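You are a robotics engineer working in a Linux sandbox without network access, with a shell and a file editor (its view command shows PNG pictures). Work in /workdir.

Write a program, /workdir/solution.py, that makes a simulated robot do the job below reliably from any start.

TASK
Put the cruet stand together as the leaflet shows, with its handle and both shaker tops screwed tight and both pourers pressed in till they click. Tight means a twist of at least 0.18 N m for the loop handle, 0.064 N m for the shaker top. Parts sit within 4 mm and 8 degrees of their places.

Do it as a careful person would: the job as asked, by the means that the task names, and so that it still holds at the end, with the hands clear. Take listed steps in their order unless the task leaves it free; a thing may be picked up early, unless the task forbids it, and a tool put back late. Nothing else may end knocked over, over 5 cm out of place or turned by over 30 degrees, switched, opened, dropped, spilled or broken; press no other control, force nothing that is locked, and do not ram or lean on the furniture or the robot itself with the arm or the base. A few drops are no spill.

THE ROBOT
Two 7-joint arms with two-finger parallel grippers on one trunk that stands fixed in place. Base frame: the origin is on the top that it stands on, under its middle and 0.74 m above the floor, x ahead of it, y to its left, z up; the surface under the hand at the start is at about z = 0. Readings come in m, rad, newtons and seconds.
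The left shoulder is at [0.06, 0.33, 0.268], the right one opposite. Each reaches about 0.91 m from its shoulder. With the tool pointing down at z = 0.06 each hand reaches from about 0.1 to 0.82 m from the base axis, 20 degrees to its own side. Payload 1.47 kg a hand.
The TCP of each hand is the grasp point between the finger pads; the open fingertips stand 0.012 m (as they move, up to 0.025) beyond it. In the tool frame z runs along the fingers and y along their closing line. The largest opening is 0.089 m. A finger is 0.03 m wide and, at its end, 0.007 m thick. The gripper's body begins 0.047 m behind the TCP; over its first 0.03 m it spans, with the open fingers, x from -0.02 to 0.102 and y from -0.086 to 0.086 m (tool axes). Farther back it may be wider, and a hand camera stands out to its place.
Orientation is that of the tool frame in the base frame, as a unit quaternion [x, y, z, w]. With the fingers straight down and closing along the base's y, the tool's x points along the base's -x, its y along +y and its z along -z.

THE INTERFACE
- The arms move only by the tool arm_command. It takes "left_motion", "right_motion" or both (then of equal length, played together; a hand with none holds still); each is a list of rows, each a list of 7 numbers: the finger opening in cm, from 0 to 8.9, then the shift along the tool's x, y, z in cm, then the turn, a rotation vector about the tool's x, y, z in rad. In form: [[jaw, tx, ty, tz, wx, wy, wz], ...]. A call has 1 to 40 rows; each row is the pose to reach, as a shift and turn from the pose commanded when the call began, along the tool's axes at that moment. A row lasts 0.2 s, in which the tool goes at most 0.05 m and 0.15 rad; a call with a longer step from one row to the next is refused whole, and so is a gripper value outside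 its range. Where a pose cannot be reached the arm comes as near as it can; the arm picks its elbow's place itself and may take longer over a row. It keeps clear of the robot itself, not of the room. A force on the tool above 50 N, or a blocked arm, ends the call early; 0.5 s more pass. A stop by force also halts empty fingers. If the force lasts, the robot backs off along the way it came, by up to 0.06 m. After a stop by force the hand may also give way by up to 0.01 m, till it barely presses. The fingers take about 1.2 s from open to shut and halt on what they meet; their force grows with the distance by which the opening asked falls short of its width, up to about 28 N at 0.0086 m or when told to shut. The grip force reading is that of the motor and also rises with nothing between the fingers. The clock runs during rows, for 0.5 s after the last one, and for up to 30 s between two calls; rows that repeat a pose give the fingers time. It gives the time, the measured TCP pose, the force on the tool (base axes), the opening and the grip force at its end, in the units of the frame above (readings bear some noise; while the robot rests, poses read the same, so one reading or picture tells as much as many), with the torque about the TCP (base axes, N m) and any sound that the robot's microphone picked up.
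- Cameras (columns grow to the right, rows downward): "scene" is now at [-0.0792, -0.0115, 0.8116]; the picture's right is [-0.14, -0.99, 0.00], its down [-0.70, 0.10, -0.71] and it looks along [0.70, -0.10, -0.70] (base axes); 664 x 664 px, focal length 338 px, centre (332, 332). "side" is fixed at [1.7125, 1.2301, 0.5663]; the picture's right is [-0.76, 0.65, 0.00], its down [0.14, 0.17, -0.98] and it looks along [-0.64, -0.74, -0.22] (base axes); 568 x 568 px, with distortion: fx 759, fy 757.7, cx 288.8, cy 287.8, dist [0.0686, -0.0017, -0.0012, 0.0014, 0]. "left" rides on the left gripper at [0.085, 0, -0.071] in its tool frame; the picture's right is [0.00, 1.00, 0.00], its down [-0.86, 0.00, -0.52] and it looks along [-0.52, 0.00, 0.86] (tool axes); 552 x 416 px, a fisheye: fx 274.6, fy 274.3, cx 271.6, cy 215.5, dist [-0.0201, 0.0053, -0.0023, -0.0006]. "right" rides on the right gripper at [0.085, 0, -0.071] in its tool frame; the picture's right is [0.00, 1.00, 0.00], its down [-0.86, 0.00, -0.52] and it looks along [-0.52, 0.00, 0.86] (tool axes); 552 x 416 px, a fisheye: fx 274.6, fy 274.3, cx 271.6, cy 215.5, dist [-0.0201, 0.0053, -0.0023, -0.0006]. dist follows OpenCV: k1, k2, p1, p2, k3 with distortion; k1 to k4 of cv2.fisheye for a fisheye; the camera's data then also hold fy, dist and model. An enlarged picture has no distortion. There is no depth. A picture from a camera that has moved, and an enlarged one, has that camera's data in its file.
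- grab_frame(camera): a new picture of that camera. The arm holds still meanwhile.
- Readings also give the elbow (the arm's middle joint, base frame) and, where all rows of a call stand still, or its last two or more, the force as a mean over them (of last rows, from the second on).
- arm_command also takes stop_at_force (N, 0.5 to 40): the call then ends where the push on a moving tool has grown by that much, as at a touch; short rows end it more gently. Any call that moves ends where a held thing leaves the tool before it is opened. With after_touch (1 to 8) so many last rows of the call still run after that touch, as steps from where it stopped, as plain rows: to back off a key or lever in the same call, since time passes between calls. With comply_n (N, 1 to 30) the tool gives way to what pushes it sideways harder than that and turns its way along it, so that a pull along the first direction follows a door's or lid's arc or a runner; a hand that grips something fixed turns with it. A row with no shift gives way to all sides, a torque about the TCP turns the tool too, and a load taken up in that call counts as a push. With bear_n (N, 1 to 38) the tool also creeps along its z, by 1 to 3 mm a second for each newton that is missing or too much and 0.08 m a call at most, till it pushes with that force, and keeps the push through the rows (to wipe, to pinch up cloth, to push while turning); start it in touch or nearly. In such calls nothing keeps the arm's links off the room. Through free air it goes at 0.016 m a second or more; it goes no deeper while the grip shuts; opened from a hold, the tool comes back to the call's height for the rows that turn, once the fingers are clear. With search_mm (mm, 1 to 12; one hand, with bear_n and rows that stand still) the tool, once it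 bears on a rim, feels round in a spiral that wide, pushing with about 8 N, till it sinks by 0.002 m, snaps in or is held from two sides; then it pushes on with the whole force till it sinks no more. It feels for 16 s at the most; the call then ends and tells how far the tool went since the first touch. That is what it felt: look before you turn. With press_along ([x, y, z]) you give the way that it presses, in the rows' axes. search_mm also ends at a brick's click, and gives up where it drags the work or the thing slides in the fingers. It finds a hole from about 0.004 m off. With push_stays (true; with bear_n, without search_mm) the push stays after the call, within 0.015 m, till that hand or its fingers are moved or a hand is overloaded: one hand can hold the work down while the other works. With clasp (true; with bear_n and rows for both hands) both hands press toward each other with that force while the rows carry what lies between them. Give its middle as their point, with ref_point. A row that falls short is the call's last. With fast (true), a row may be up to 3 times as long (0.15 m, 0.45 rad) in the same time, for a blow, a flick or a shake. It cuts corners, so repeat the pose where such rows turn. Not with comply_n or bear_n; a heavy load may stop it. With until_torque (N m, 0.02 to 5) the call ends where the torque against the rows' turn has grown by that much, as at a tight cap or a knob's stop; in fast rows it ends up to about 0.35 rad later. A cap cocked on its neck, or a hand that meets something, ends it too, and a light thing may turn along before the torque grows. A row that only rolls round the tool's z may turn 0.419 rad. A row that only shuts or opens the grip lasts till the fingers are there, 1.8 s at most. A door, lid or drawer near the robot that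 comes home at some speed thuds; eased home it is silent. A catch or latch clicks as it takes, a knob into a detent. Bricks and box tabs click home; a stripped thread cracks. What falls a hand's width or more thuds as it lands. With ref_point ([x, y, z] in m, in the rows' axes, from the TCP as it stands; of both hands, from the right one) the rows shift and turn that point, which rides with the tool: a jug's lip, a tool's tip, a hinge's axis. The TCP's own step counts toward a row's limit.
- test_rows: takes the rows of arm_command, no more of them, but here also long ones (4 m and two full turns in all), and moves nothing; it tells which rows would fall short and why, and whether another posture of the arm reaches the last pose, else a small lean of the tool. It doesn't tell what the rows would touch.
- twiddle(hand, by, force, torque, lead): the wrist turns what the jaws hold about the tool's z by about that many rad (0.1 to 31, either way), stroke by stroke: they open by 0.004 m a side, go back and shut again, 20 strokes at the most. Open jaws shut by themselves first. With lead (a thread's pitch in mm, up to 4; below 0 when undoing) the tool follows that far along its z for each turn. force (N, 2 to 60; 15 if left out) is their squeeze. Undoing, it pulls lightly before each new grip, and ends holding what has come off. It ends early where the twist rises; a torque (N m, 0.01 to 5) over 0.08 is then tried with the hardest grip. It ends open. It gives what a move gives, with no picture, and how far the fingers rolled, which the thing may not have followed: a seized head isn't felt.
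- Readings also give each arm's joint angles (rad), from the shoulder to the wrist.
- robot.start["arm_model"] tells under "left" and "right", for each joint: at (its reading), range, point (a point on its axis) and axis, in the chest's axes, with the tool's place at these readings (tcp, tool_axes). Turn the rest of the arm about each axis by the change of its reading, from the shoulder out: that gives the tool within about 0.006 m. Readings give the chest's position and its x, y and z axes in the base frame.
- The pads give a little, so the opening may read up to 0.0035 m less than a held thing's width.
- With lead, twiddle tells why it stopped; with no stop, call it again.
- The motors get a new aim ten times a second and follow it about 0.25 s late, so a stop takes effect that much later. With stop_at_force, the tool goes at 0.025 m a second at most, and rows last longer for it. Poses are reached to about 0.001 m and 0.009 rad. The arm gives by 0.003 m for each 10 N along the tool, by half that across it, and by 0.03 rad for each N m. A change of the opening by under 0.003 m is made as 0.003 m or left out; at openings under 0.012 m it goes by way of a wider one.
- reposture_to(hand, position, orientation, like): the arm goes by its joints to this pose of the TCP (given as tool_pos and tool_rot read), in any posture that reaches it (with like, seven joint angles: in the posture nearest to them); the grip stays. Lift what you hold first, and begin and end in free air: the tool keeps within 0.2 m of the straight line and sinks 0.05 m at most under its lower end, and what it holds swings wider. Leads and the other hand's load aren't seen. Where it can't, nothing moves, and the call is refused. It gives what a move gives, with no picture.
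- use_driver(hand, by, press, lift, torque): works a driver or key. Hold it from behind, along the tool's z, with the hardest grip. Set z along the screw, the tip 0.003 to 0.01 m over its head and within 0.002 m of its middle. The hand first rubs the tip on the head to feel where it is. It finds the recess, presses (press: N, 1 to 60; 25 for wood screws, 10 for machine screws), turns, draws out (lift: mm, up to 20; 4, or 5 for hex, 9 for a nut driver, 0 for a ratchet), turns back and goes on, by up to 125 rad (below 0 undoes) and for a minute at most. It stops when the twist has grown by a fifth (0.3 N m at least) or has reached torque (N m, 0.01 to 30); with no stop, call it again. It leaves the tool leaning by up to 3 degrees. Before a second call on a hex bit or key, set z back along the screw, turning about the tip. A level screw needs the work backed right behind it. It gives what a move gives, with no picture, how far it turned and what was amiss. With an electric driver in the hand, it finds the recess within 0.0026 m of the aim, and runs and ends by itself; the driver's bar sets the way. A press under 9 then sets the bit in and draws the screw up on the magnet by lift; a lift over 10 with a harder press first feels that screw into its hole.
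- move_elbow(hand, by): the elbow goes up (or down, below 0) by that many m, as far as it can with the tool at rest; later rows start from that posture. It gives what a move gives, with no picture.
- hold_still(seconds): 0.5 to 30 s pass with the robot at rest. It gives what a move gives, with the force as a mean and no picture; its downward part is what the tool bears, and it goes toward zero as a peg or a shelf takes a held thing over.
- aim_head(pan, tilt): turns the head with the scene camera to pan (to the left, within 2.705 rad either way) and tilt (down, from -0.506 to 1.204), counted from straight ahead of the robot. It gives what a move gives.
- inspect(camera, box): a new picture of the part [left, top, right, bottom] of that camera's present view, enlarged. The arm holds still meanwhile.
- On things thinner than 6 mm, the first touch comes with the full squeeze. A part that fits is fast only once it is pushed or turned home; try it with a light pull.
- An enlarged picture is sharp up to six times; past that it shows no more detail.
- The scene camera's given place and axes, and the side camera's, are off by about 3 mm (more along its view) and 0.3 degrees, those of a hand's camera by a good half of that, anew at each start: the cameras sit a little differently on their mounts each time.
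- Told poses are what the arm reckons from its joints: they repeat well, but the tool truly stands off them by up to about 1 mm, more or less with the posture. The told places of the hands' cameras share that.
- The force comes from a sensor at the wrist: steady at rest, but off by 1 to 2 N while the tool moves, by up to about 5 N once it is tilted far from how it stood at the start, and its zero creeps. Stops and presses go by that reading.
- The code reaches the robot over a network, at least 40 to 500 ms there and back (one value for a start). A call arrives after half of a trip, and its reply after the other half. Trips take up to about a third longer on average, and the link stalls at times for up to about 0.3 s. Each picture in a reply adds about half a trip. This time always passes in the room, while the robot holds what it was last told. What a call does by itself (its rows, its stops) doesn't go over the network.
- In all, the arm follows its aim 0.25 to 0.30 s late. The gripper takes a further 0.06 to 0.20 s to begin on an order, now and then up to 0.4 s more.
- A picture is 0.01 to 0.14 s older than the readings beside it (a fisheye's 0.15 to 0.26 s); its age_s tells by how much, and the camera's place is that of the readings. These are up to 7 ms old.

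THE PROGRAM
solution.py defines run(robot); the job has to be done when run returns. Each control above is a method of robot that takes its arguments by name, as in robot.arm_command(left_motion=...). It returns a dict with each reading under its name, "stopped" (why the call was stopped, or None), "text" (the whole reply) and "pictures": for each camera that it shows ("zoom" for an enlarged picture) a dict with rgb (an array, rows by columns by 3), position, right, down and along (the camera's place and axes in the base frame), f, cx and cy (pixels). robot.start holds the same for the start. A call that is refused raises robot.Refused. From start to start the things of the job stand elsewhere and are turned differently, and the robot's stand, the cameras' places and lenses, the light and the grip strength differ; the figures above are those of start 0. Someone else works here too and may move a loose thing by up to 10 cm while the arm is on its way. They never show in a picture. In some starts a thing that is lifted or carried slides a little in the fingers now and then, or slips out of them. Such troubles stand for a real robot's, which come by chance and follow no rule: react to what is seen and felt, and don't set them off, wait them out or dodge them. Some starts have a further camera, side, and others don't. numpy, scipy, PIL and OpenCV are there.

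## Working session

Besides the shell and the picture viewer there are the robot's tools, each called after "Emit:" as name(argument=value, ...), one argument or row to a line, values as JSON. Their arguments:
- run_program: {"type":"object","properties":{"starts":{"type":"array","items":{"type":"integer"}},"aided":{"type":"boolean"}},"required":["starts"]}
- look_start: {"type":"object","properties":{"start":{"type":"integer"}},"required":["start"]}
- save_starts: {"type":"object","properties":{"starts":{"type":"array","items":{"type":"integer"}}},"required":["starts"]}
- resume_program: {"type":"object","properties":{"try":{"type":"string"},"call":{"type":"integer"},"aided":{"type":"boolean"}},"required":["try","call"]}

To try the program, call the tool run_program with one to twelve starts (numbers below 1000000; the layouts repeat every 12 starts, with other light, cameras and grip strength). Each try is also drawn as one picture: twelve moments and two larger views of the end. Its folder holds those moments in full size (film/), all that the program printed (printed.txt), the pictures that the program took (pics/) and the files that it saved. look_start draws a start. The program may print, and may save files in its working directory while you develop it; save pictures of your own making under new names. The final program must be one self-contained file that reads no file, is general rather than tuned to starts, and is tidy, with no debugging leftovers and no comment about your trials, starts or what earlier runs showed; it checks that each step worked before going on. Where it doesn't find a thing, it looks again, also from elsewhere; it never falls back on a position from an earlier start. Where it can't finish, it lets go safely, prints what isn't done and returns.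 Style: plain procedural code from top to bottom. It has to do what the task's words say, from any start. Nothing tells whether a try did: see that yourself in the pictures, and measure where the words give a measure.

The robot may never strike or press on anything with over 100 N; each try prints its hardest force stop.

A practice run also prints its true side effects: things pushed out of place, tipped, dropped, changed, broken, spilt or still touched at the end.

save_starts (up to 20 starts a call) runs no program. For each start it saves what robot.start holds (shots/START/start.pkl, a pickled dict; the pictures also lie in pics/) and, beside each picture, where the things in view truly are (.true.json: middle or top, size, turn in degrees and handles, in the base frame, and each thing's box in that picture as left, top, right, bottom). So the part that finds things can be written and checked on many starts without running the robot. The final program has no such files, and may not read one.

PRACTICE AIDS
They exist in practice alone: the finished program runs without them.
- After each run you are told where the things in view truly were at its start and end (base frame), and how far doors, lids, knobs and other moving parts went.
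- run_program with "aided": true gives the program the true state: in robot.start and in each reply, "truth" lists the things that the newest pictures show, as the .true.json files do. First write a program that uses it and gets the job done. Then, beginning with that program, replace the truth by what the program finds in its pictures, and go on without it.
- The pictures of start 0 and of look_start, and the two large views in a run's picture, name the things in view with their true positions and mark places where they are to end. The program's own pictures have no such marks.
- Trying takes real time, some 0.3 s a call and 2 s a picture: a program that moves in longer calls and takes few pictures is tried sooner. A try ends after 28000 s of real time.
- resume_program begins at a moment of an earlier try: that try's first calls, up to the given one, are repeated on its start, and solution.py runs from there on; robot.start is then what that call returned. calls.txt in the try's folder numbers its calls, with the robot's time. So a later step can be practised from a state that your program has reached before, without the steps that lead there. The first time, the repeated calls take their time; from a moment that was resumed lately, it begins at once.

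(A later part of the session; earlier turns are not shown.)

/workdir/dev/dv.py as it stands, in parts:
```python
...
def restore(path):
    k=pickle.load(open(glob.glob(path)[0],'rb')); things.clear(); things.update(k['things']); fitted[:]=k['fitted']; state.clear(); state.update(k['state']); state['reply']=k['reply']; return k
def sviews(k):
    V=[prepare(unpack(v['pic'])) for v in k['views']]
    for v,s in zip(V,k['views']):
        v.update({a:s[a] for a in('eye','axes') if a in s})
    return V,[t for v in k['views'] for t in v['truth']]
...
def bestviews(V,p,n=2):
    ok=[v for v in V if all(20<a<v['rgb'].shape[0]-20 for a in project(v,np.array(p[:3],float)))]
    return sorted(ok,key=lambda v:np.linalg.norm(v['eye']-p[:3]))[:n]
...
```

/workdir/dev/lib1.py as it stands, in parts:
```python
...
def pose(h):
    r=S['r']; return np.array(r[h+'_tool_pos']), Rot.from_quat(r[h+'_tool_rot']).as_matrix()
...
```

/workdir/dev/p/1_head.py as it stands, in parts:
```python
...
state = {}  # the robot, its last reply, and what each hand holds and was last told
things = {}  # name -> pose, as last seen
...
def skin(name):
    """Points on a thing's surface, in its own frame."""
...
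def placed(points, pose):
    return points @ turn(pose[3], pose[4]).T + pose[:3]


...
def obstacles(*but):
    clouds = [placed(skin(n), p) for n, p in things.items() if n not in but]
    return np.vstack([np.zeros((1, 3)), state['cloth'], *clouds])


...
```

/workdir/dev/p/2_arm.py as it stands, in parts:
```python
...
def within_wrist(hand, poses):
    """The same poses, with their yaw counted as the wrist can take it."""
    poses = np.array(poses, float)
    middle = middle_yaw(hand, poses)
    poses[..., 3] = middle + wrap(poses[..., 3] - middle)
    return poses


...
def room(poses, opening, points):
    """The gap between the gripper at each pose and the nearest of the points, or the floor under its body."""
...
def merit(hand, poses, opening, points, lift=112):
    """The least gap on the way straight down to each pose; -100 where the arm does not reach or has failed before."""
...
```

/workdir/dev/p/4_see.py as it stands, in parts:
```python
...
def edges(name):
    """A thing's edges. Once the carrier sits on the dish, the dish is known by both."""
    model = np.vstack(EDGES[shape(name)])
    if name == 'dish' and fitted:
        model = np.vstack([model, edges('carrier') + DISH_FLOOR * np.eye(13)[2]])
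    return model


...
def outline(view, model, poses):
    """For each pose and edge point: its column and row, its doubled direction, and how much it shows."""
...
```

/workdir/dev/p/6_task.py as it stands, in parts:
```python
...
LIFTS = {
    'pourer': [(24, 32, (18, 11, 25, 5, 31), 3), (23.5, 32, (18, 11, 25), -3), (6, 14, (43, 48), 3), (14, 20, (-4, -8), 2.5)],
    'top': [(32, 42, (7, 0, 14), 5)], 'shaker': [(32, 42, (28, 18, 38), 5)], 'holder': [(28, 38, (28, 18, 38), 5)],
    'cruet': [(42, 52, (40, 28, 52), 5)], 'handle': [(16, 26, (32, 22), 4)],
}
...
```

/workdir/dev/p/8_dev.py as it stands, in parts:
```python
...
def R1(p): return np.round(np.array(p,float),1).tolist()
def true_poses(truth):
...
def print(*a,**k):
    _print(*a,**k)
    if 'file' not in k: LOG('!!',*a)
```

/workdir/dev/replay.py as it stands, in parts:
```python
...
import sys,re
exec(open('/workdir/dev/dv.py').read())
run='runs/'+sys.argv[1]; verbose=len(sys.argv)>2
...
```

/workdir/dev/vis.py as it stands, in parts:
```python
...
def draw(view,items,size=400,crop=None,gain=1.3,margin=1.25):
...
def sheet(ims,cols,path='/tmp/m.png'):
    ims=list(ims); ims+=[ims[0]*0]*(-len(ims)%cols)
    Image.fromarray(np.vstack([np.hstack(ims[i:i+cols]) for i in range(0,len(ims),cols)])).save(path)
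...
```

Emit:
run_program(
  starts=[27,34,35,31,30,25,28,32],
  aided=true,
)

```text
start 27: the program ran to its end; ended at 1048 s after 579 calls; force stops 0; side effects: none; picture: runs/037_start27/film.png
truly, at the start (base frame, m): cruet stand dish middle [0.522, -0.132, 0.044], turned 4.0 degrees; ring carrier middle [0.448, -0.5, 0.038], turned 91.0 degrees; oil cruet middle [0.601, -0.443, 0.059], turned 91.0 degrees; vinegar cruet middle [0.447, 0.105, 0.059], turned 90.0 degrees; salt shaker middle [0.547, 0.105, 0.035], turned 90.0 degrees; pepper shaker middle [0.602, -0.523, 0.035], turned 91.0 degrees; toothpick holder middle [0.637, 0.1, 0.038], turned 90.0 degrees; loop handle middle [0.543, -0.599, 0.052], turned 91.0 degrees; pourer middle [0.543, 0.19, 0.016], turned -87.0 degrees; pourer middle [0.451, 0.175, 0.016], turned 150.0 degrees; shaker top middle [0.599, 0.204, 0.013], turned -80.0 degrees; shaker top middle [0.484, 0.338, 0.009], turned -84.0 degrees; cruet leaflet middle [0.227, -0.126, 0.133], turned 88.0 degrees; right cruet tray middle [0.547, 0.175, 0.008], turned 90.0 degrees; red staff t-shirt middle [0.513, 0.487, 0.044], its own corners (two of the hem, then the upper outer ends) [[0.521, 0.392, 0.005], [0.494, 0.497, 0.002], [0.642, 0.406, 0.012], [0.453, 0.417, 0.001]], the middle of its top edge [0.545, 0.597, 0.005], 12% lying open
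truly, at the end (base frame, m): cruet stand dish middle [0.499, -0.081, 0.044], turned 49.0 degrees; ring carrier middle [0.493, -0.075, 0.04], turned -131.0 degrees; oil cruet middle [0.546, -0.073, 0.061], turned 110.0 degrees; vinegar cruet middle [0.499, -0.128, 0.061], turned 49.0 degrees; salt shaker middle [0.51, -0.029, 0.037], turned 61.0 degrees; pepper shaker middle [0.448, -0.099, 0.037], turned -89.0 degrees; toothpick holder middle [0.461, -0.047, 0.04], turned 169.0 degrees; loop handle middle [0.499, -0.081, 0.122], turned -122.0 degrees; pourer middle [0.546, -0.073, 0.131], turned 60.0 degrees; pourer middle [0.499, -0.128, 0.131], turned -120.0 degrees; shaker top middle [0.448, -0.099, 0.065], turned -179.0 degrees; shaker top middle [0.51, -0.029, 0.065], turned -19.0 degrees; red staff t-shirt middle [0.513, 0.487, 0.044], its own corners (two of the hem, then the upper outer ends) [[0.521, 0.392, 0.005], [0.494, 0.497, 0.002], [0.642, 0.406, 0.012], [0.453, 0.417, 0.001]], the middle of its top edge [0.545, 0.597, 0.005], 12% lying open; left cruet tray middle [0.502, -0.519, 0.01], turned 91.0 degrees
The cruet stand is together.

start 34: the program ran to its end; ended at 1234 s after 643 calls; force stops 0; side effects: none; picture: runs/037_start34/film.png
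truly, at the start (base frame, m): cruet stand dish middle [0.637, -0.096, 0.044], turned 179.0 degrees; ring carrier middle [0.498, -0.452, 0.038], turned 80.0 degrees; oil cruet middle [0.659, -0.424, 0.059], turned 80.0 degrees; vinegar cruet middle [0.456, 0.109, 0.059], turned 87.0 degrees; salt shaker middle [0.556, 0.104, 0.035], turned 87.0 degrees; pepper shaker middle [0.646, -0.503, 0.035], turned 80.0 degrees; toothpick holder middle [0.646, 0.095, 0.038], turned 87.0 degrees; loop handle middle [0.574, -0.566, 0.052], turned 80.0 degrees; pourer middle [0.459, 0.224, 0.016], turned -68.0 degrees; pourer middle [0.51, 0.162, 0.016], turned 151.0 degrees; shaker top middle [0.583, 0.154, 0.013], turned 40.0 degrees; shaker top middle [0.664, 0.19, 0.013], turned 177.0 degrees; cruet leaflet middle [0.232, -0.117, 0.133], turned 92.0 degrees; right cruet tray middle [0.56, 0.174, 0.008], turned 87.0 degrees
truly, at the end (base frame, m): cruet stand dish middle [0.506, -0.072, 0.044], turned -111.0 degrees; ring carrier middle [0.498, -0.068, 0.04], turned -110.0 degrees; oil cruet middle [0.546, -0.049, 0.061], turned 120.0 degrees; vinegar cruet middle [0.521, -0.115, 0.061], turned 77.0 degrees; salt shaker middle [0.497, -0.019, 0.037], turned 72.0 degrees; pepper shaker middle [0.464, -0.107, 0.037], turned -127.0 degrees; toothpick holder middle [0.458, -0.053, 0.04], turned -44.0 degrees; loop handle middle [0.506, -0.072, 0.122], turned -109.0 degrees; pourer middle [0.546, -0.049, 0.131], turned 57.0 degrees; pourer middle [0.521, -0.115, 0.131], turned -101.0 degrees; shaker top middle [0.497, -0.019, 0.065], turned -175.0 degrees; shaker top middle [0.464, -0.107, 0.065], turned 177.0 degrees; red staff t-shirt middle [0.513, 0.487, 0.044], its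 own corners (two of the hem, then the upper outer ends) [[0.521, 0.392, 0.005], [0.494, 0.497, 0.002], [0.642, 0.406, 0.012], [0.453, 0.417, 0.001]], the middle of its top edge [0.545, 0.597, 0.005], 12% lying open; left cruet tray middle [0.548, -0.481, 0.01], turned 80.0 degrees
Mishap: the pepper has slipped out of the fingers.
The cruet stand is together.

start 35: the program ran to its end; ended at 1406 s after 941 calls; force stops 0; side effects: none; picture: runs/037_start35/film.png
truly, at the start (base frame, m): cruet stand dish middle [0.524, -0.066, 0.044], turned 64.0 degrees; ring carrier middle [0.431, -0.323, 0.038], turned 92.0 degrees; oil cruet middle [0.583, -0.263, 0.059], turned 92.0 degrees; vinegar cruet middle [0.397, 0.255, 0.059], turned 90.0 degrees; salt shaker middle [0.497, 0.255, 0.035], turned 90.0 degrees; pepper shaker middle [0.586, -0.343, 0.035], turned 92.0 degrees; toothpick holder middle [0.587, 0.25, 0.038], turned 90.0 degrees; loop handle middle [0.528, -0.42, 0.052], turned 92.0 degrees; pourer middle [0.514, 0.468, 0.014], turned 93.0 degrees; pourer middle [0.441, 0.425, 0.016], turned -75.0 degrees; shaker top middle [0.478, 0.334, 0.013], turned 153.0 degrees; shaker top middle [0.401, 0.365, 0.013], turned -43.0 degrees; cruet leaflet middle [0.164, 0.015, 0.133], turned 88.0 degrees; right cruet tray middle [0.497, 0.325, 0.008], turned 90.0 degrees
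truly, at the end (base frame, m): cruet stand dish middle [0.503, 0.008, 0.044], turned 39.0 degrees; ring carrier middle [0.509, 0.013, 0.04], turned 128.0 degrees; oil cruet middle [0.502, -0.038, 0.061], turned 153.0 degrees; vinegar cruet middle [0.457, 0.018, 0.061], turned 90.0 degrees; salt shaker middle [0.553, -0.013, 0.037], turned -6.0 degrees; pepper shaker middle [0.495, 0.061, 0.037], turned 175.0 degrees; toothpick holder middle [0.542, 0.039, 0.04], turned 149.0 degrees; loop handle middle [0.503, 0.008, 0.122], turned 130.0 degrees; pourer middle [0.514, 0.468, 0.014], turned 93.0 degrees; pourer middle [0.457, 0.018, 0.131], turned -133.0 degrees; shaker top middle [0.495, 0.061, 0.065], turned 27.0 degrees; shaker top middle [0.553, -0.013, 0.065], turned 81.0 degrees; red staff t-shirt middle [0.462, 0.637, 0.044], its own corners (two of the hem, then the upper outer ends) [[0.471, 0.543, 0.005], [0.443, 0.647, 0.002], [0.592, 0.556, 0.012], [0.403, 0.567, 0.001]], the middle of its top edge [0.495, 0.748, 0.005], 12% lying open; left cruet tray middle [0.486, -0.341, 0.01], turned 92.0 degrees; right cruet tray middle [0.497, 0.325, 0.008], turned 90.0 degrees
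Mishap: the fingers did not get hold of the top 1.
Mishap: the left hand has no way to where it should go.
Mishap: there is no room to take the pourer 2.
Mishap: there is no room to take the pourer 2.
Mishap: the pourer 2 is not where it should be.
Mishap: there is no room to take the pourer 2.
Mishap: the pourer 2 is not where it should be.
Mishap: the pourer 2 is nowhere to be seen.
Not done: pressing in pourer 2.

start 31: the program ran to its end; ended at 716 s after 359 calls; force stops 0; side effects: none; picture: runs/037_start31/film.png
truly, at the start (base frame, m): cruet stand dish middle [0.516, 0.134, 0.044], turned 83.0 degrees; ring carrier middle [0.42, -0.179, 0.038], turned 88.0 degrees; oil cruet middle [0.577, -0.13, 0.059], turned 88.0 degrees; vinegar cruet middle [0.397, 0.355, 0.059], turned 90.0 degrees; salt shaker middle [0.497, 0.355, 0.035], turned 90.0 degrees; pepper shaker middle [0.574, -0.21, 0.035], turned 88.0 degrees; toothpick holder middle [0.587, 0.35, 0.038], turned 90.0 degrees; loop handle middle [0.511, -0.283, 0.052], turned 88.0 degrees; pourer middle [0.411, 0.452, 0.016], turned -83.0 degrees; pourer middle [0.496, 0.588, 0.012], turned 29.0 degrees; shaker top middle [0.535, 0.417, 0.013], turned -179.0 degrees; shaker top middle [0.472, 0.435, 0.013], turned 14.0 degrees; right cruet tray middle [0.497, 0.425, 0.008], turned 90.0 degrees; cruet leaflet middle [0.176, -0.006, 0.133], turned 93.0 degrees; left cruet tray middle [0.474, -0.201, 0.01], turned 88.0 degrees
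truly, at the end (base frame, m): cruet stand dish middle [0.5, 0.049, 0.044], turned 79.0 degrees; ring carrier middle [0.502, 0.057, 0.04], turned 169.0 degrees; oil cruet middle [0.577, -0.129, 0.059], turned 88.0 degrees; vinegar cruet middle [0.397, 0.355, 0.059], turned 90.0 degrees; salt shaker middle [0.552, 0.065, 0.037], turned 29.0 degrees; pepper shaker middle [0.46, 0.083, 0.037], turned -92.0 degrees; toothpick holder middle [0.51, 0.098, 0.04], turned -161.0 degrees; loop handle middle [0.5, 0.049, 0.122], turned -10.0 degrees; pourer middle [0.408, 0.451, 0.016], turned -170.0 degrees; pourer middle [0.496, 0.588, 0.012], turned 29.0 degrees; shaker top middle [0.46, 0.083, 0.071], turned 61.0 degrees; shaker top middle [0.552, 0.065, 0.065], turned -168.0 degrees; right cruet tray middle [0.497, 0.425, 0.008], turned 90.0 degrees; red staff t-shirt middle [0.462, 0.737, 0.044], its own corners (two of the hem, then the upper outer ends) [[0.471, 0.643, 0.005], [0.443, 0.747, 0.002], [0.592, 0.656, 0.012], [0.403, 0.667, 0.001]], the middle of its top edge [0.495, 0.848, 0.005], 12% lying open; left cruet tray middle [0.474, -0.2, 0.01], turned 88.0 degrees
Mishap: the left hand has no way to where it should go.
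Mishap: the left hand has no way to where it should go.
Mishap: the left hand has no way to where it should go.
Mishap: the left hand has no way to where it should go.
Mishap: the left hand has no way to where it should go.
Mishap: the left hand has no way to where it should go.
Not done: screwing on top 2; setting in the oil; setting in the vinegar; pressing in pourer 1; pressing in pourer 2.

start 30: the program ran to its end; ended at 1082 s after 599 calls; force stops 0; side effects: none; picture: runs/037_start30/film.png
truly, at the start (base frame, m): cruet stand dish middle [0.563, -0.036, 0.044], turned 49.0 degrees; ring carrier middle [0.437, -0.322, 0.038], turned 81.0 degrees; oil cruet middle [0.598, -0.292, 0.059], turned 81.0 degrees; vinegar cruet middle [0.389, 0.264, 0.059], turned 89.0 degrees; salt shaker middle [0.489, 0.261, 0.035], turned 89.0 degrees; pepper shaker middle [0.585, -0.371, 0.035], turned 81.0 degrees; toothpick holder middle [0.579, 0.254, 0.038], turned 89.0 degrees; loop handle middle [0.514, -0.436, 0.052], turned 81.0 degrees; pourer middle [0.445, 0.474, 0.015], turned 97.0 degrees; pourer middle [0.391, 0.329, 0.016], turned -118.0 degrees; shaker top middle [0.607, 0.337, 0.013], turned -64.0 degrees; shaker top middle [0.481, 0.35, 0.013], turned 137.0 degrees; right cruet tray middle [0.491, 0.331, 0.008], turned 89.0 degrees; cruet leaflet middle [0.169, 0.002, 0.133], turned 87.0 degrees
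truly, at the end (base frame, m): cruet stand dish middle [0.502, 0.008, 0.044], turned 69.0 degrees; ring carrier middle [0.494, 0.011, 0.04], turned -111.0 degrees; oil cruet middle [0.543, 0.031, 0.061], turned 112.0 degrees; vinegar cruet middle [0.517, -0.037, 0.061], turned 58.0 degrees; salt shaker middle [0.495, 0.061, 0.037], turned 132.0 degrees; pepper shaker middle [0.459, -0.027, 0.037], turned 53.0 degrees; toothpick holder middle [0.455, 0.027, 0.04], turned -112.0 degrees; loop handle middle [0.502, 0.008, 0.122], turned -111.0 degrees; pourer middle [0.543, 0.031, 0.131], turned 52.0 degrees; pourer middle [0.517, -0.037, 0.131], turned -121.0 degrees; shaker top middle [0.459, -0.027, 0.065], turned -179.0 degrees; shaker top middle [0.495, 0.061, 0.065], turned 61.0 degrees; red staff t-shirt middle [0.462, 0.637, 0.044], its own corners (two of the hem, then the upper outer ends) [[0.471, 0.543, 0.005], [0.443, 0.647, 0.002], [0.592, 0.556, 0.012], [0.403, 0.567, 0.001]], the middle of its top edge [0.495, 0.748, 0.005], 12% lying open; left cruet tray middle [0.488, -0.349, 0.01], turned 81.0 degrees; right cruet tray middle [0.491, 0.331, 0.008], turned 89.0 degrees
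The cruet stand is together.

start 25: the program ran to its end; ended at 1337 s after 563 calls; force stops 0; side effects: none; picture: runs/037_start25/film.png
truly, at the start (base frame, m): cruet stand dish middle [0.516, 0.138, 0.044], turned 177.0 degrees; ring carrier middle [0.425, -0.17, 0.038], turned 99.0 degrees; oil cruet middle [0.569, -0.092, 0.059], turned 99.0 degrees; vinegar cruet middle [0.411, 0.348, 0.059], turned 90.0 degrees; salt shaker middle [0.511, 0.349, 0.035], turned 90.0 degrees; pepper shaker middle [0.581, -0.171, 0.035], turned 99.0 degrees; toothpick holder middle [0.601, 0.344, 0.038], turned 90.0 degrees; loop handle middle [0.533, -0.254, 0.052], turned 99.0 degrees; pourer middle [0.417, 0.42, 0.016], turned 71.0 degrees; pourer middle [0.606, 0.579, 0.012], turned 175.0 degrees; shaker top middle [0.495, 0.446, 0.013], turned 137.0 degrees; shaker top middle [0.565, 0.394, 0.013], turned 75.0 degrees; cruet leaflet middle [0.169, 0.005, 0.133], turned 89.0 degrees; left cruet tray middle [0.482, -0.181, 0.01], turned 99.0 degrees; right cruet tray middle [0.511, 0.419, 0.008], turned 90.0 degrees
truly, at the end (base frame, m): cruet stand dish middle [0.492, 0.07, 0.044], turned -131.0 degrees; ring carrier middle [0.486, 0.075, 0.04], turned -131.0 degrees; oil cruet middle [0.539, 0.077, 0.061], turned 89.0 degrees; vinegar cruet middle [0.493, 0.023, 0.061], turned 20.0 degrees; salt shaker middle [0.504, 0.122, 0.037], turned 92.0 degrees; pepper shaker middle [0.441, 0.052, 0.037], turned -85.0 degrees; toothpick holder middle [0.454, 0.104, 0.04], turned -101.0 degrees; loop handle middle [0.492, 0.07, 0.122], turned 51.0 degrees; pourer middle [0.539, 0.077, 0.131], turned 29.0 degrees; pourer middle [0.493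, 0.023, 0.131], turned -100.0 degrees; shaker top middle [0.504, 0.122, 0.065], turned 29.0 degrees; shaker top middle [0.441, 0.052, 0.065], turned -148.0 degrees; right cruet tray middle [0.511, 0.419, 0.008], turned 90.0 degrees; red staff t-shirt middle [0.463, 0.737, 0.044], its own corners (two of the hem, then the upper outer ends) [[0.472, 0.642, 0.005], [0.444, 0.747, 0.002], [0.592, 0.656, 0.012], [0.403, 0.667, 0.001]], the middle of its top edge [0.495, 0.848, 0.005], 12% lying open; left cruet tray middle [0.482, -0.181, 0.01], turned 99.0 degrees
The cruet stand is together.

start 28: the program ran to its end; ended at 1192 s after 677 calls; force stops 0; side effects: none; picture: runs/037_start28/film.png
truly, at the start (base frame, m): cruet stand dish middle [0.627, -0.085, 0.044], turned -78.0 degrees; ring carrier middle [0.467, -0.416, 0.038], turned 93.0 degrees; oil cruet middle [0.619, -0.354, 0.059], turned 93.0 degrees; vinegar cruet middle [0.447, 0.105, 0.059], turned 90.0 degrees; salt shaker middle [0.547, 0.105, 0.035], turned 90.0 degrees; pepper shaker middle [0.622, -0.434, 0.035], turned 93.0 degrees; toothpick holder middle [0.637, 0.1, 0.038], turned 90.0 degrees; loop handle middle [0.566, -0.511, 0.052], turned 93.0 degrees; pourer middle [0.485, 0.283, 0.016], turned -39.0 degrees; pourer middle [0.657, 0.176, 0.016], turned 58.0 degrees; shaker top middle [0.592, 0.344, 0.009], turned -152.0 degrees; shaker top middle [0.556, 0.157, 0.013], turned -49.0 degrees; cruet leaflet middle [0.219, -0.264, 0.133], turned 91.0 degrees; right cruet tray middle [0.547, 0.175, 0.008], turned 90.0 degrees; red staff t-shirt middle [0.513, 0.487, 0.044], its own corners (two of the hem, then the upper outer ends) [[0.521, 0.392, 0.005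], [0.494, 0.497, 0.002], [0.642, 0.406, 0.012], [0.453, 0.417, 0.001]], the middle of its top edge [0.545, 0.597, 0.005], 12% lying open
truly, at the end (base frame, m): cruet stand dish middle [0.498, -0.071, 0.044], turned -41.0 degrees; ring carrier middle [0.492, -0.065, 0.04], turned -131.0 degrees; oil cruet middle [0.544, -0.062, 0.061], turned 101.0 degrees; vinegar cruet middle [0.497, -0.117, 0.061], turned 58.0 degrees; salt shaker middle [0.509, -0.019, 0.037], turned -23.0 degrees; pepper shaker middle [0.446, -0.09, 0.037], turned -129.0 degrees; toothpick holder middle [0.459, -0.037, 0.04], turned 173.0 degrees; loop handle middle [0.498, -0.071, 0.122], turned -124.0 degrees; pourer middle [0.497, -0.117, 0.131], turned -93.0 degrees; pourer middle [0.544, -0.062, 0.131], turned 38.0 degrees; shaker top middle [0.509, -0.019, 0.065], turned -58.0 degrees; shaker top middle [0.446, -0.09, 0.065], turned -49.0 degrees; red staff t-shirt middle [0.513, 0.487, 0.044], its own corners (two of the hem, then the upper outer ends) [[0.521, 0.392, 0.005], [0.494, 0.497, 0.002], [0.642, 0.406, 0.012], [0.453, 0.417, 0.001]], the middle of its top edge [0.545, 0.597, 0.005], 12% lying open; left cruet tray middle [0.522, -0.433, 0.01], turned 93.0 degrees; cruet leaflet middle [0.219, -0.264, 0.133], turned 91.0 degrees
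Mishap: the fingers did not get hold of the salt.
Mishap: the pourer 1 has slipped out of the fingers.
The cruet stand is together.

start 32: the program ran to its end; ended at 1082 s after 633 calls; force stops 0; side effects: none; picture: runs/037_start32/film.png
truly, at the start (base frame, m): cruet stand dish middle [0.613, -0.135, 0.044], turned 176.0 degrees; ring carrier middle [0.492, -0.409, 0.038], turned 91.0 degrees; oil cruet middle [0.646, -0.353, 0.059], turned 91.0 degrees; vinegar cruet middle [0.447, 0.105, 0.059], turned 90.0 degrees; salt shaker middle [0.547, 0.105, 0.035], turned 90.0 degrees; pepper shaker middle [0.647, -0.433, 0.035], turned 91.0 degrees; toothpick holder middle [0.637, 0.1, 0.038], turned 90.0 degrees; loop handle middle [0.587, -0.508, 0.052], turned 91.0 degrees; pourer middle [0.629, 0.316, 0.015], turned 66.0 degrees; pourer middle [0.481, 0.153, 0.016], turned 159.0 degrees; shaker top middle [0.584, 0.162, 0.013], turned 5.0 degrees; shaker top middle [0.553, 0.342, 0.009], turned 46.0 degrees; right cruet tray middle [0.547, 0.175, 0.008], turned 90.0 degrees; cruet leaflet middle [0.223, -0.028, 0.133], turned 100.0 degrees; red staff t-shirt middle [0.513, 0.487, 0.044], its own corners (two of the hem, then the upper outer ends) [[0.521, 0.392, 0.005], [0.494, 0.497, 0.002], [0.642, 0.406, 0.012], [0.453, 0.417, 0.001]], the middle of its top edge [0.545, 0.597, 0.005], 12% lying open
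truly, at the end (base frame, m): cruet stand dish middle [0.502, -0.082, 0.044], turned -112.0 degrees; ring carrier middle [0.495, -0.079, 0.04], turned -112.0 degrees; oil cruet middle [0.544, -0.061, 0.061], turned 120.0 degrees; vinegar cruet middle [0.518, -0.127, 0.061], turned 71.0 degrees; salt shaker middle [0.496, -0.028, 0.037], turned 112.0 degrees; pepper shaker middle [0.46, -0.117, 0.037], turned -80.0 degrees; toothpick holder middle [0.456, -0.062, 0.04], turned -171.0 degrees; loop handle middle [0.502, -0.082, 0.122], turned -111.0 degrees; pourer middle [0.518, -0.127, 0.131], turned -122.0 degrees; pourer middle [0.544, -0.061, 0.131], turned 38.0 degrees; shaker top middle [0.46, -0.117, 0.065], turned -51.0 degrees; shaker top middle [0.496, -0.028, 0.065], turned 165.0 degrees; red staff t-shirt middle [0.513, 0.487, 0.044], its own corners (two of the hem, then the upper outer ends) [[0.521, 0.392, 0.005], [0.494, 0.497, 0.002], [0.642, 0.406, 0.012], [0.453, 0.417, 0.001]], the middle of its top edge [0.545, 0.597, 0.005], 12% lying open; left cruet tray middle [0.547, -0.429, 0.01], turned 91.0 degrees
Mishap: the dish has slipped out of the fingers.
The cruet stand is together.
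```

```bash
cd /workdir; grep -n -B14 -m2 'no way' runs/037_start31/log.txt | grep -v '^[0-9]*-       [a-z]' | cut -c1-220; echo ......; grep -E 'GRASP|!!|SURVEY|STEP' runs/037_start31/log.txt | tail -20 | cut -c1-150
```

```text
385-#343 675 grasp<insert l [535.6, 417.2, 68.3, -119.9, 29.8] F[-0.2, 0.2, 1.3] T0.0 w43.7 [0.26, 0.23, -0.36, 2.37, -0.97, 0.42, 1.84]
386-#344 677 grasp<insert l [535.5, 417.6, 33.5, -119.9, 29.8] F[-0.3, 0.3, 1.4] T-0.01 w43.7 [0.32, 0.35, -0.44, 2.35, -1.03, 0.32, 1.94]
387-#345 679 set_jaws<grasp l [535.5, 417.7, 33.5, -119.9, 29.8] F[-0.2, 0.4, 1.7] T-0.01 w31.1 [0.32, 0.35, -0.44, 2.35, -1.03, 0.32, 1.94]
388-#346 684 travel<deliver l [441.9, 113.9, 119.9, 120.0, 30.0] F[1.3, -0.3, -0.6] T-0.07 w31.1 [-0.04, 0.21, 0.25, 2.22, -2.35, -0.48, 1.62]
389-   INHAND k066 top 2 shift [-0.0, 0.1, 0.2] rate 0.68 ERR [-0.2, -0.7, 0.6] true yaw 61 tilt 0
390-   LOOK k067 pepper [460.7, 82.8, 6.0, -20.7, 0.0] rate 0.72 moved 1.8 ERR [0.7, -0.2, 0.0] true yaw -93 tilt 0
391-#349 688 travel<deliver l [461.3, 83.0, 111.8, 120.0, 30.2] F[1.3, -0.3, -0.4] T-0.06 w31.1 [0.09, 0.3, 0.19, 2.1, -2.4, -0.46, 1.73]
392-#350 689 lower<lower l [461.3, 83.0, 112.0, 120.0, 30.2] F[1.0, -0.4, -0.6] T-0.04 w31.1 [0.09, 0.3, 0.19, 2.1, -2.4, -0.46, 1.74]
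393-#351 693 lower<lower l [460.8, 82.8, 91.5, 120.0, 29.9] F[1.2, -0.5, 0.1] T-0.06 w31.1 [0.05, 0.35, 0.22, 2.12, -2.36, -0.42, 1.66] stopped in row 16 (left hand): TOUCH
394-   LOWER short 0.2 aside [0.4, 0.0]
395-#352 694 set_jaws<release l [460.8, 82.8, 91.4, 120.0, 29.8] F[1.5, -0.6, -0.3] T-0.07 w44.4 [0.06, 0.35, 0.22, 2.12, -2.36, -0.42, 1.66]
396-#353 696 release<deliver l [460.6, 82.3, 151.7, 120.0, 29.6] F[1.4, -0.5, -0.4] T-0.06 w44.4 [0.22, 0.24, 0.08, 2.04, -2.51, -0.57, 1.9]
397-   LOOK k068 top 2 [462.0, 79.8, 62.0, 119.9, 0.0] rate 0.68 moved 3.2 ERR [2.0, -3.2, 0.0] true yaw 61 tilt 0
398-   GRASP left [500.3, 49.4, 150.0, 169.3, 0.0] gap 40.0 opening 40
399:!! Mishap: the left hand has no way to where it should go.
400-#355 701 let_go<attempt l [460.4, 82.0, 211.8, 120.0, 29.6] F[1.4, -0.6, -0.7] T-0.06 w40.3 [0.29, 0.16, 0.03, 1.93, -2.63, -0.71, 2.08]
401:!! Mishap: the left hand has no way to where it should go.
......
== STEP fill_ring ('holder',) a029 after call 177
   GRASP left [586.8, 350.0, 67.7, 140.0, -30.0] gap 14.1 opening 40
== STEP fill_ring ('pepper',) a035 after call 195
   GRASP right [571.0, -211.2, 67.7, -200.0, -20.0] gap 14.2 opening 44
== STEP fill_ring ('salt',) a041 after call 217
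   GRASP left [496.8, 354.5, 67.7, 180.0, -20.0] gap 33.9 opening 44
== STEP fit_top ('top 1',) a047 after call 237
   GRASP left [471.5, 434.5, 33.7, 150.0, 30.0] gap 12.2 opening 44
   GRASP left [541.9, 82.4, 91.7, 230.0, -30.0] gap 7.9 opening 44
== STEP fit_top ('top 2',) a058 after call 324
   GRASP left [500.1, 49.6, 150.0, 189.7, 0.0] gap 40.0 opening 40
   GRASP left [534.8, 416.5, 33.7, 240.0, 30.0] gap 36.1 opening 44
   GRASP left [500.3, 49.4, 150.0, 169.3, 0.0] gap 40.0 opening 40
!! Mishap: the left hand has no way to where it should go.
!! Mishap: the left hand has no way to where it should go.
!! Mishap: the left hand has no way to where it should go.
!! Mishap: the left hand has no way to where it should go.
!! Mishap: the left hand has no way to where it should go.
!! Mishap: the left hand has no way to where it should go.
!! Not done: screwing on top 2; setting in the oil; setting in the vinegar; pressing in pourer 1; pressing in pourer 2.
```

```bash
cd /workdir; grep -B12 -m1 'did not get hold' runs/037_start35/log.txt | cut -c1-200; echo ....; grep -B8 -m1 'no way' runs/037_start35/log.txt | cut -c1-200; echo ....; awk '/STEP fit_pourer \(.pourer 2/{f=1} f' runs/037_start35/log.txt | grep -E 'GRASP|!!|SURVEY|STEP|LOOK|pourer 2' | cut -c1-170
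```

```text
   LOOK k046 salt [541.4, 43.8, 6.0, -159.7, 0.0] rate 0.68 moved 0.2 ERR [-0.6, -0.2, 0.0] true yaw 120 tilt 0
== STEP fit_top ('top 1',) a047 after call 251
   GRASP left [401.2, 365.0, 33.7, 120.0, 30.0] gap 12.1 opening 44
#252 466 travel<grasp l [400.6, 365.2, 93.7, 120.1, 29.9] F[-0.2, -0.4, -0.2] T0.04 w43.5 [0.13, -0.22, -0.46, 2.75, 0.76, 0.62, -2.0]
   LOOK k048 top 1 [399.8, 364.8, 4.0, 0.0, 0.0] rate 0.66 moved 1.5 ERR [-1.2, -0.2, 0.0] true yaw -43 tilt 0
   LOOK k049 top 1 [400.0, 364.0, 22.0, 0.0, 180.0] rate 0.41 moved 1.6 ERR [-1.0, -1.0, 0.0] true yaw -43 tilt 0
#254 467 grasp<insert l [399.9, 364.8, 89.2, 120.1, 29.9] F[0.0, -0.4, -0.2] T0.02 w43.5 [0.14, -0.21, -0.46, 2.76, 0.78, 0.61, -2.02]
   LOOK k050 top 1 [399.8, 364.5, 4.0, 0.0, 0.0] rate 0.68 moved 0.2 ERR [-1.2, -0.5, 0.0] true yaw -43 tilt 0
   LOOK k051 top 1 [400.4, 364.4, 22.0, 0.0, 180.0] rate 0.40 moved 0.7 ERR [-0.6, -0.6, 0.0] true yaw -43 tilt 0
#256 468 grasp<insert l [399.8, 364.8, 69.0, 120.1, 29.9] F[-0.1, -0.5, -0.1] T0.04 w43.5 [0.18, -0.13, -0.48, 2.75, 0.9, 0.58, -2.14]
#257 470 grasp<insert l [400.6, 364.3, 33.8, 120.1, 29.9] F[-0.1, -0.3, -0.2] T0.03 w43.5 [0.2, 0.03, -0.48, 2.71, 1.14, 0.58, -2.36]
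#258 472 set_jaws<grasp l [400.4, 364.3, 33.8, 120.1, 29.9] F[0.1, -0.1, 0.0] T0.01 w0.0 [0.2, 0.03, -0.48, 2.71, 1.14, 0.58, -2.36]
!! Mishap: the fingers did not get hold of the top 1.
....
       top 1 [371.5, 312.2, 4.0, 0.0, 0.0] ERR [-0.5, 0.2, 0.0] true yaw -43 tilt 0
       top 2 [477.0, 334.0, 4.0, 0.0, 0.0] ERR [-1.0, 0.0, 0.0] true yaw 153 tilt 0
       holder [492.3, 60.4, 6.0, -99.7, 0.0] ERR [-0.7, 0.4, 0.0] true yaw -150 tilt 0
       pourer 1 [414.6, 416.8, 16.0, 12.0, 90.0] ERR [-0.9, -0.6, 0.0] true yaw -77 tilt 90
       pourer 2 [491.1, 483.2, 10.6, 324.4, 85.5] ERR [-1.0, -0.4, -1.3] true yaw 93 tilt 81
   GRASP left [371.5, 312.2, 33.7, 140.0, 30.0] gap 3.5 opening 44
#295 505 set_elbow<travel l [470.4, 479.7, 340.1, 180.0, 14.9] F[0.6, -0.1, 0.4] T0.01 w43.5 [0.14, -0.38, -0.45, 2.13, -0.09, 1.11, -0.27]
#296 506 set_elbow<travel l [469.8, 480.5, 340.3, 180.0, 15.1] F[0.2, 0.7, 0.7] T-0.02 w43.5 [0.28, -0.41, -0.56, 2.13, -0.16, 1.11, -0.22]
!! Mishap: the left hand has no way to where it should go.
....
== STEP fit_pourer ('pourer 2',) a104 after call 637
   GRASP left [511.6, 469.0, 40.3, 145.9, 0.0] gap 0.0 opening 32
!! Mishap: there is no room to take the pourer 2.
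      search pourer 2 0.48
   SURVEY s105 missing [] 13 s
       pourer 2 [491.5, 482.8, 9.2, 325.1, 81.0] ERR [-0.6, -0.5, -0.6] true yaw 93 tilt 81
   GRASP left [511.7, 468.7, 40.4, 145.1, 0.0] gap 0.0 opening 32
!! Mishap: there is no room to take the pourer 2.
      search pourer 2 0.38
   SURVEY s106 missing [] 13 s
       pourer 2 [528.5, -420.2, 4.0, 0.0, 0.0] ERR [71.5, -438.2, -100.0] true yaw -133 tilt 0
   GRASP right [545.7, -420.2, 36.0, -180.0, -45.0] gap 1.6 opening 34
   LOOK k107 pourer 2 [521.8, -417.2, 4.0, 0.0, 0.0] rate 0.09 moved 7.4 ERR [64.8, -435.2, -100.0] true yaw -133 tilt 0
!! Mishap: the pourer 2 is not where it should be.
      search pourer 2 0.36
   SURVEY s108 missing [] 12 s
       pourer 2 [490.5, 482.9, 8.9, 324.8, 80.2] ERR [-1.7, -0.5, -0.5] true yaw 93 tilt 81
   GRASP left [510.7, 468.7, 40.5, 144.7, 0.0] gap 0.0 opening 32
!! Mishap: there is no room to take the pourer 2.
      search pourer 2 0.29
   SURVEY s109 missing ['pourer 2'] 12 s
       pourer 2 [490.5, 482.9, 8.9, 324.8, 80.2] ERR [-1.7, -0.5, -0.5] true yaw 93 tilt 81
      search pourer 2 0.33
   SURVEY s110 missing [] 12 s
       pourer 2 [529.2, -419.5, 4.0, 0.0, 0.0] ERR [72.2, -437.5, -100.0] true yaw -133 tilt 0
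   GRASP right [546.4, -419.5, 36.0, -180.0, -45.0] gap 1.6 opening 34
   LOOK k111 pourer 2 [522.1, -416.9, 4.0, 0.0, 0.0] rate 0.07 moved 7.6 ERR [65.1, -434.9, -100.0] true yaw -133 tilt 0
!! Mishap: the pourer 2 is not where it should be.
      search pourer 2 0.25
   SURVEY s112 missing ['pourer 2'] 13 s
       pourer 2 [529.2, -419.5, 4.0, 0.0, 0.0] ERR [72.2, -437.5, -100.0] true yaw -133 tilt 0
      search pourer 2 0.29
   SURVEY s113 missing ['pourer 2'] 12 s
       pourer 2 [529.2, -419.5, 4.0, 0.0, 0.0] ERR [72.2, -437.5, -100.0] true yaw -133 tilt 0
      search pourer 2 0.28
   SURVEY s114 missing ['pourer 2'] 12 s
       pourer 2 [529.2, -419.5, 4.0, 0.0, 0.0] ERR [72.2, -437.5, -100.0] true yaw -133 tilt 0
!! Mishap: the pourer 2 is nowhere to be seen.
!! Not done: pressing in pourer 2.
```

```bash
cd /workdir; cat > /tmp/t.py <<'EOF'
exec(open('/workdir/dev/dv.py').read())
ims=[]
for f in ('runs/037_start35/s105.pkl','runs/034_start11/s084.pkl'):
    k=restore(f); V,T=sviews(k); name='pourer 2'; pose=things[name]; print(f,pose,things['tray 1'],things['tray 2'],len(state['cloth']))
    print([ (n,R1(p),R1(c)) for n,p,c in true_poses(T) if n=='pourer'][:3])
    hand='left'; state['failed']=[]
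    def options(pose, places, depth):
        return within_wrist(hand, [[*(placed(np.array([0, 0, along]), pose) + [0, 0, 24.3 - depth]), pose[3] + flip, 0] for along in places for flip in (0, 180)])
    for size,opening,places,depth in LIFTS['pourer']:
        P=options(pose,places,depth); print(size,opening,places,depth,merit(hand,P,opening,obstacles(name)).round(1),'tray only',room(P,opening,np.vstack([placed(skin(n),things[n]) for n in ('tray 1','tray 2')])).round(1),'cloth',room(P,opening,state['cloth']).round(1))
    tray=max((things['tray 1'],things['tray 2']),key=lambda p:p[1])
    for v in bestviews(V,pose,2):
        o=outline(v,edges(name),pose[None]); c=(o[0].mean(),o[1].mean(),90)
        ims.append(draw(v,[(edges(name),pose),(edges('tray'),tray)],500,crop=c,gain=1))
sheet(ims,2)
EOF
python3 /tmp/t.py
```

```text
runs/037_start35/s105.pkl [491.08 482.86   9.41 325.88  81.75] [ 483.75 -338.5     0.    182.      0.  ] [494.5  326.25   0.   179.9    0.  ] 1101
[('pourer', [515.4, 441.4, 9.8, 93.0, 81.0], [514.0, 468.0, 14.0]), ('pourer', [457.0, 18.0, 104.0, -133.0, 0.0], [457.0, 18.0, 131.0]), ('pourer', [515.4, 441.4, 9.8, 93.0, 81.0], [514.0, 468.0, 14.0])]
24 32 (18, 11, 25, 5, 31) 3 [0. 0. 0. 0. 0. 0. 0. 0. 0. 0.] tray only [0. 0. 0. 0. 0. 0. 0. 0. 0. 0.] cloth [40. 40. 40. 40. 40. 40. 40. 40. 40. 40.]
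23.5 32 (18, 11, 25) -3 [0. 0. 0. 0. 0. 0.] tray only [0. 0. 0. 0. 0. 0.] cloth [40. 40. 40. 40. 40. 40.]
6 14 (43, 48) 3 [0. 0. 0. 0.] tray only [0. 0. 0. 0.] cloth [40. 40. 40. 40.]
14 20 (-4, -8) 2.5 [0. 0. 0. 0.] tray only [0. 0. 0. 0.] cloth [34.6 34.6 31.  31. ]
runs/034_start11/s084.pkl [490.8  482.89   8.23 324.75  78.  ] [ 484.75 -338.75    0.    182.3     0.  ] [493.  323.5   0.  179.9   0. ] 1171
[('pourer', [515.4, 441.4, 9.8, 93.0, 81.0], [514.0, 468.0, 14.0]), ('pourer', [435.9, 449.3, 16.0, -77.0, 90.0], [442.0, 423.0, 16.0]), ('pourer', [515.4, 441.4, 9.8, 93.0, 81.0], [514.0, 468.0, 14.0])]
24 32 (18, 11, 25, 5, 31) 3 [0. 0. 0. 0. 0. 0. 0. 0. 0. 0.] tray only [0. 0. 0. 0. 0. 0. 0. 0. 0. 0.] cloth [40.  40.  40.  40.  40.  40.  37.4 37.4 40.  40. ]
23.5 32 (18, 11, 25) -3 [0. 0. 0. 0. 0. 0.] tray only [0. 0. 0. 0. 0. 0.] cloth [40. 40. 40. 40. 40. 40.]
6 14 (43, 48) 3 [0. 0. 0. 0.] tray only [0. 0. 0. 0.] cloth [40. 40. 40. 40.]
14 20 (-4, -8) 2.5 [0.1 0.1 2.4 2.4] tray only [0.1 0.1 2.4 2.4] cloth [31.9 31.9 28.6 28.6]
```

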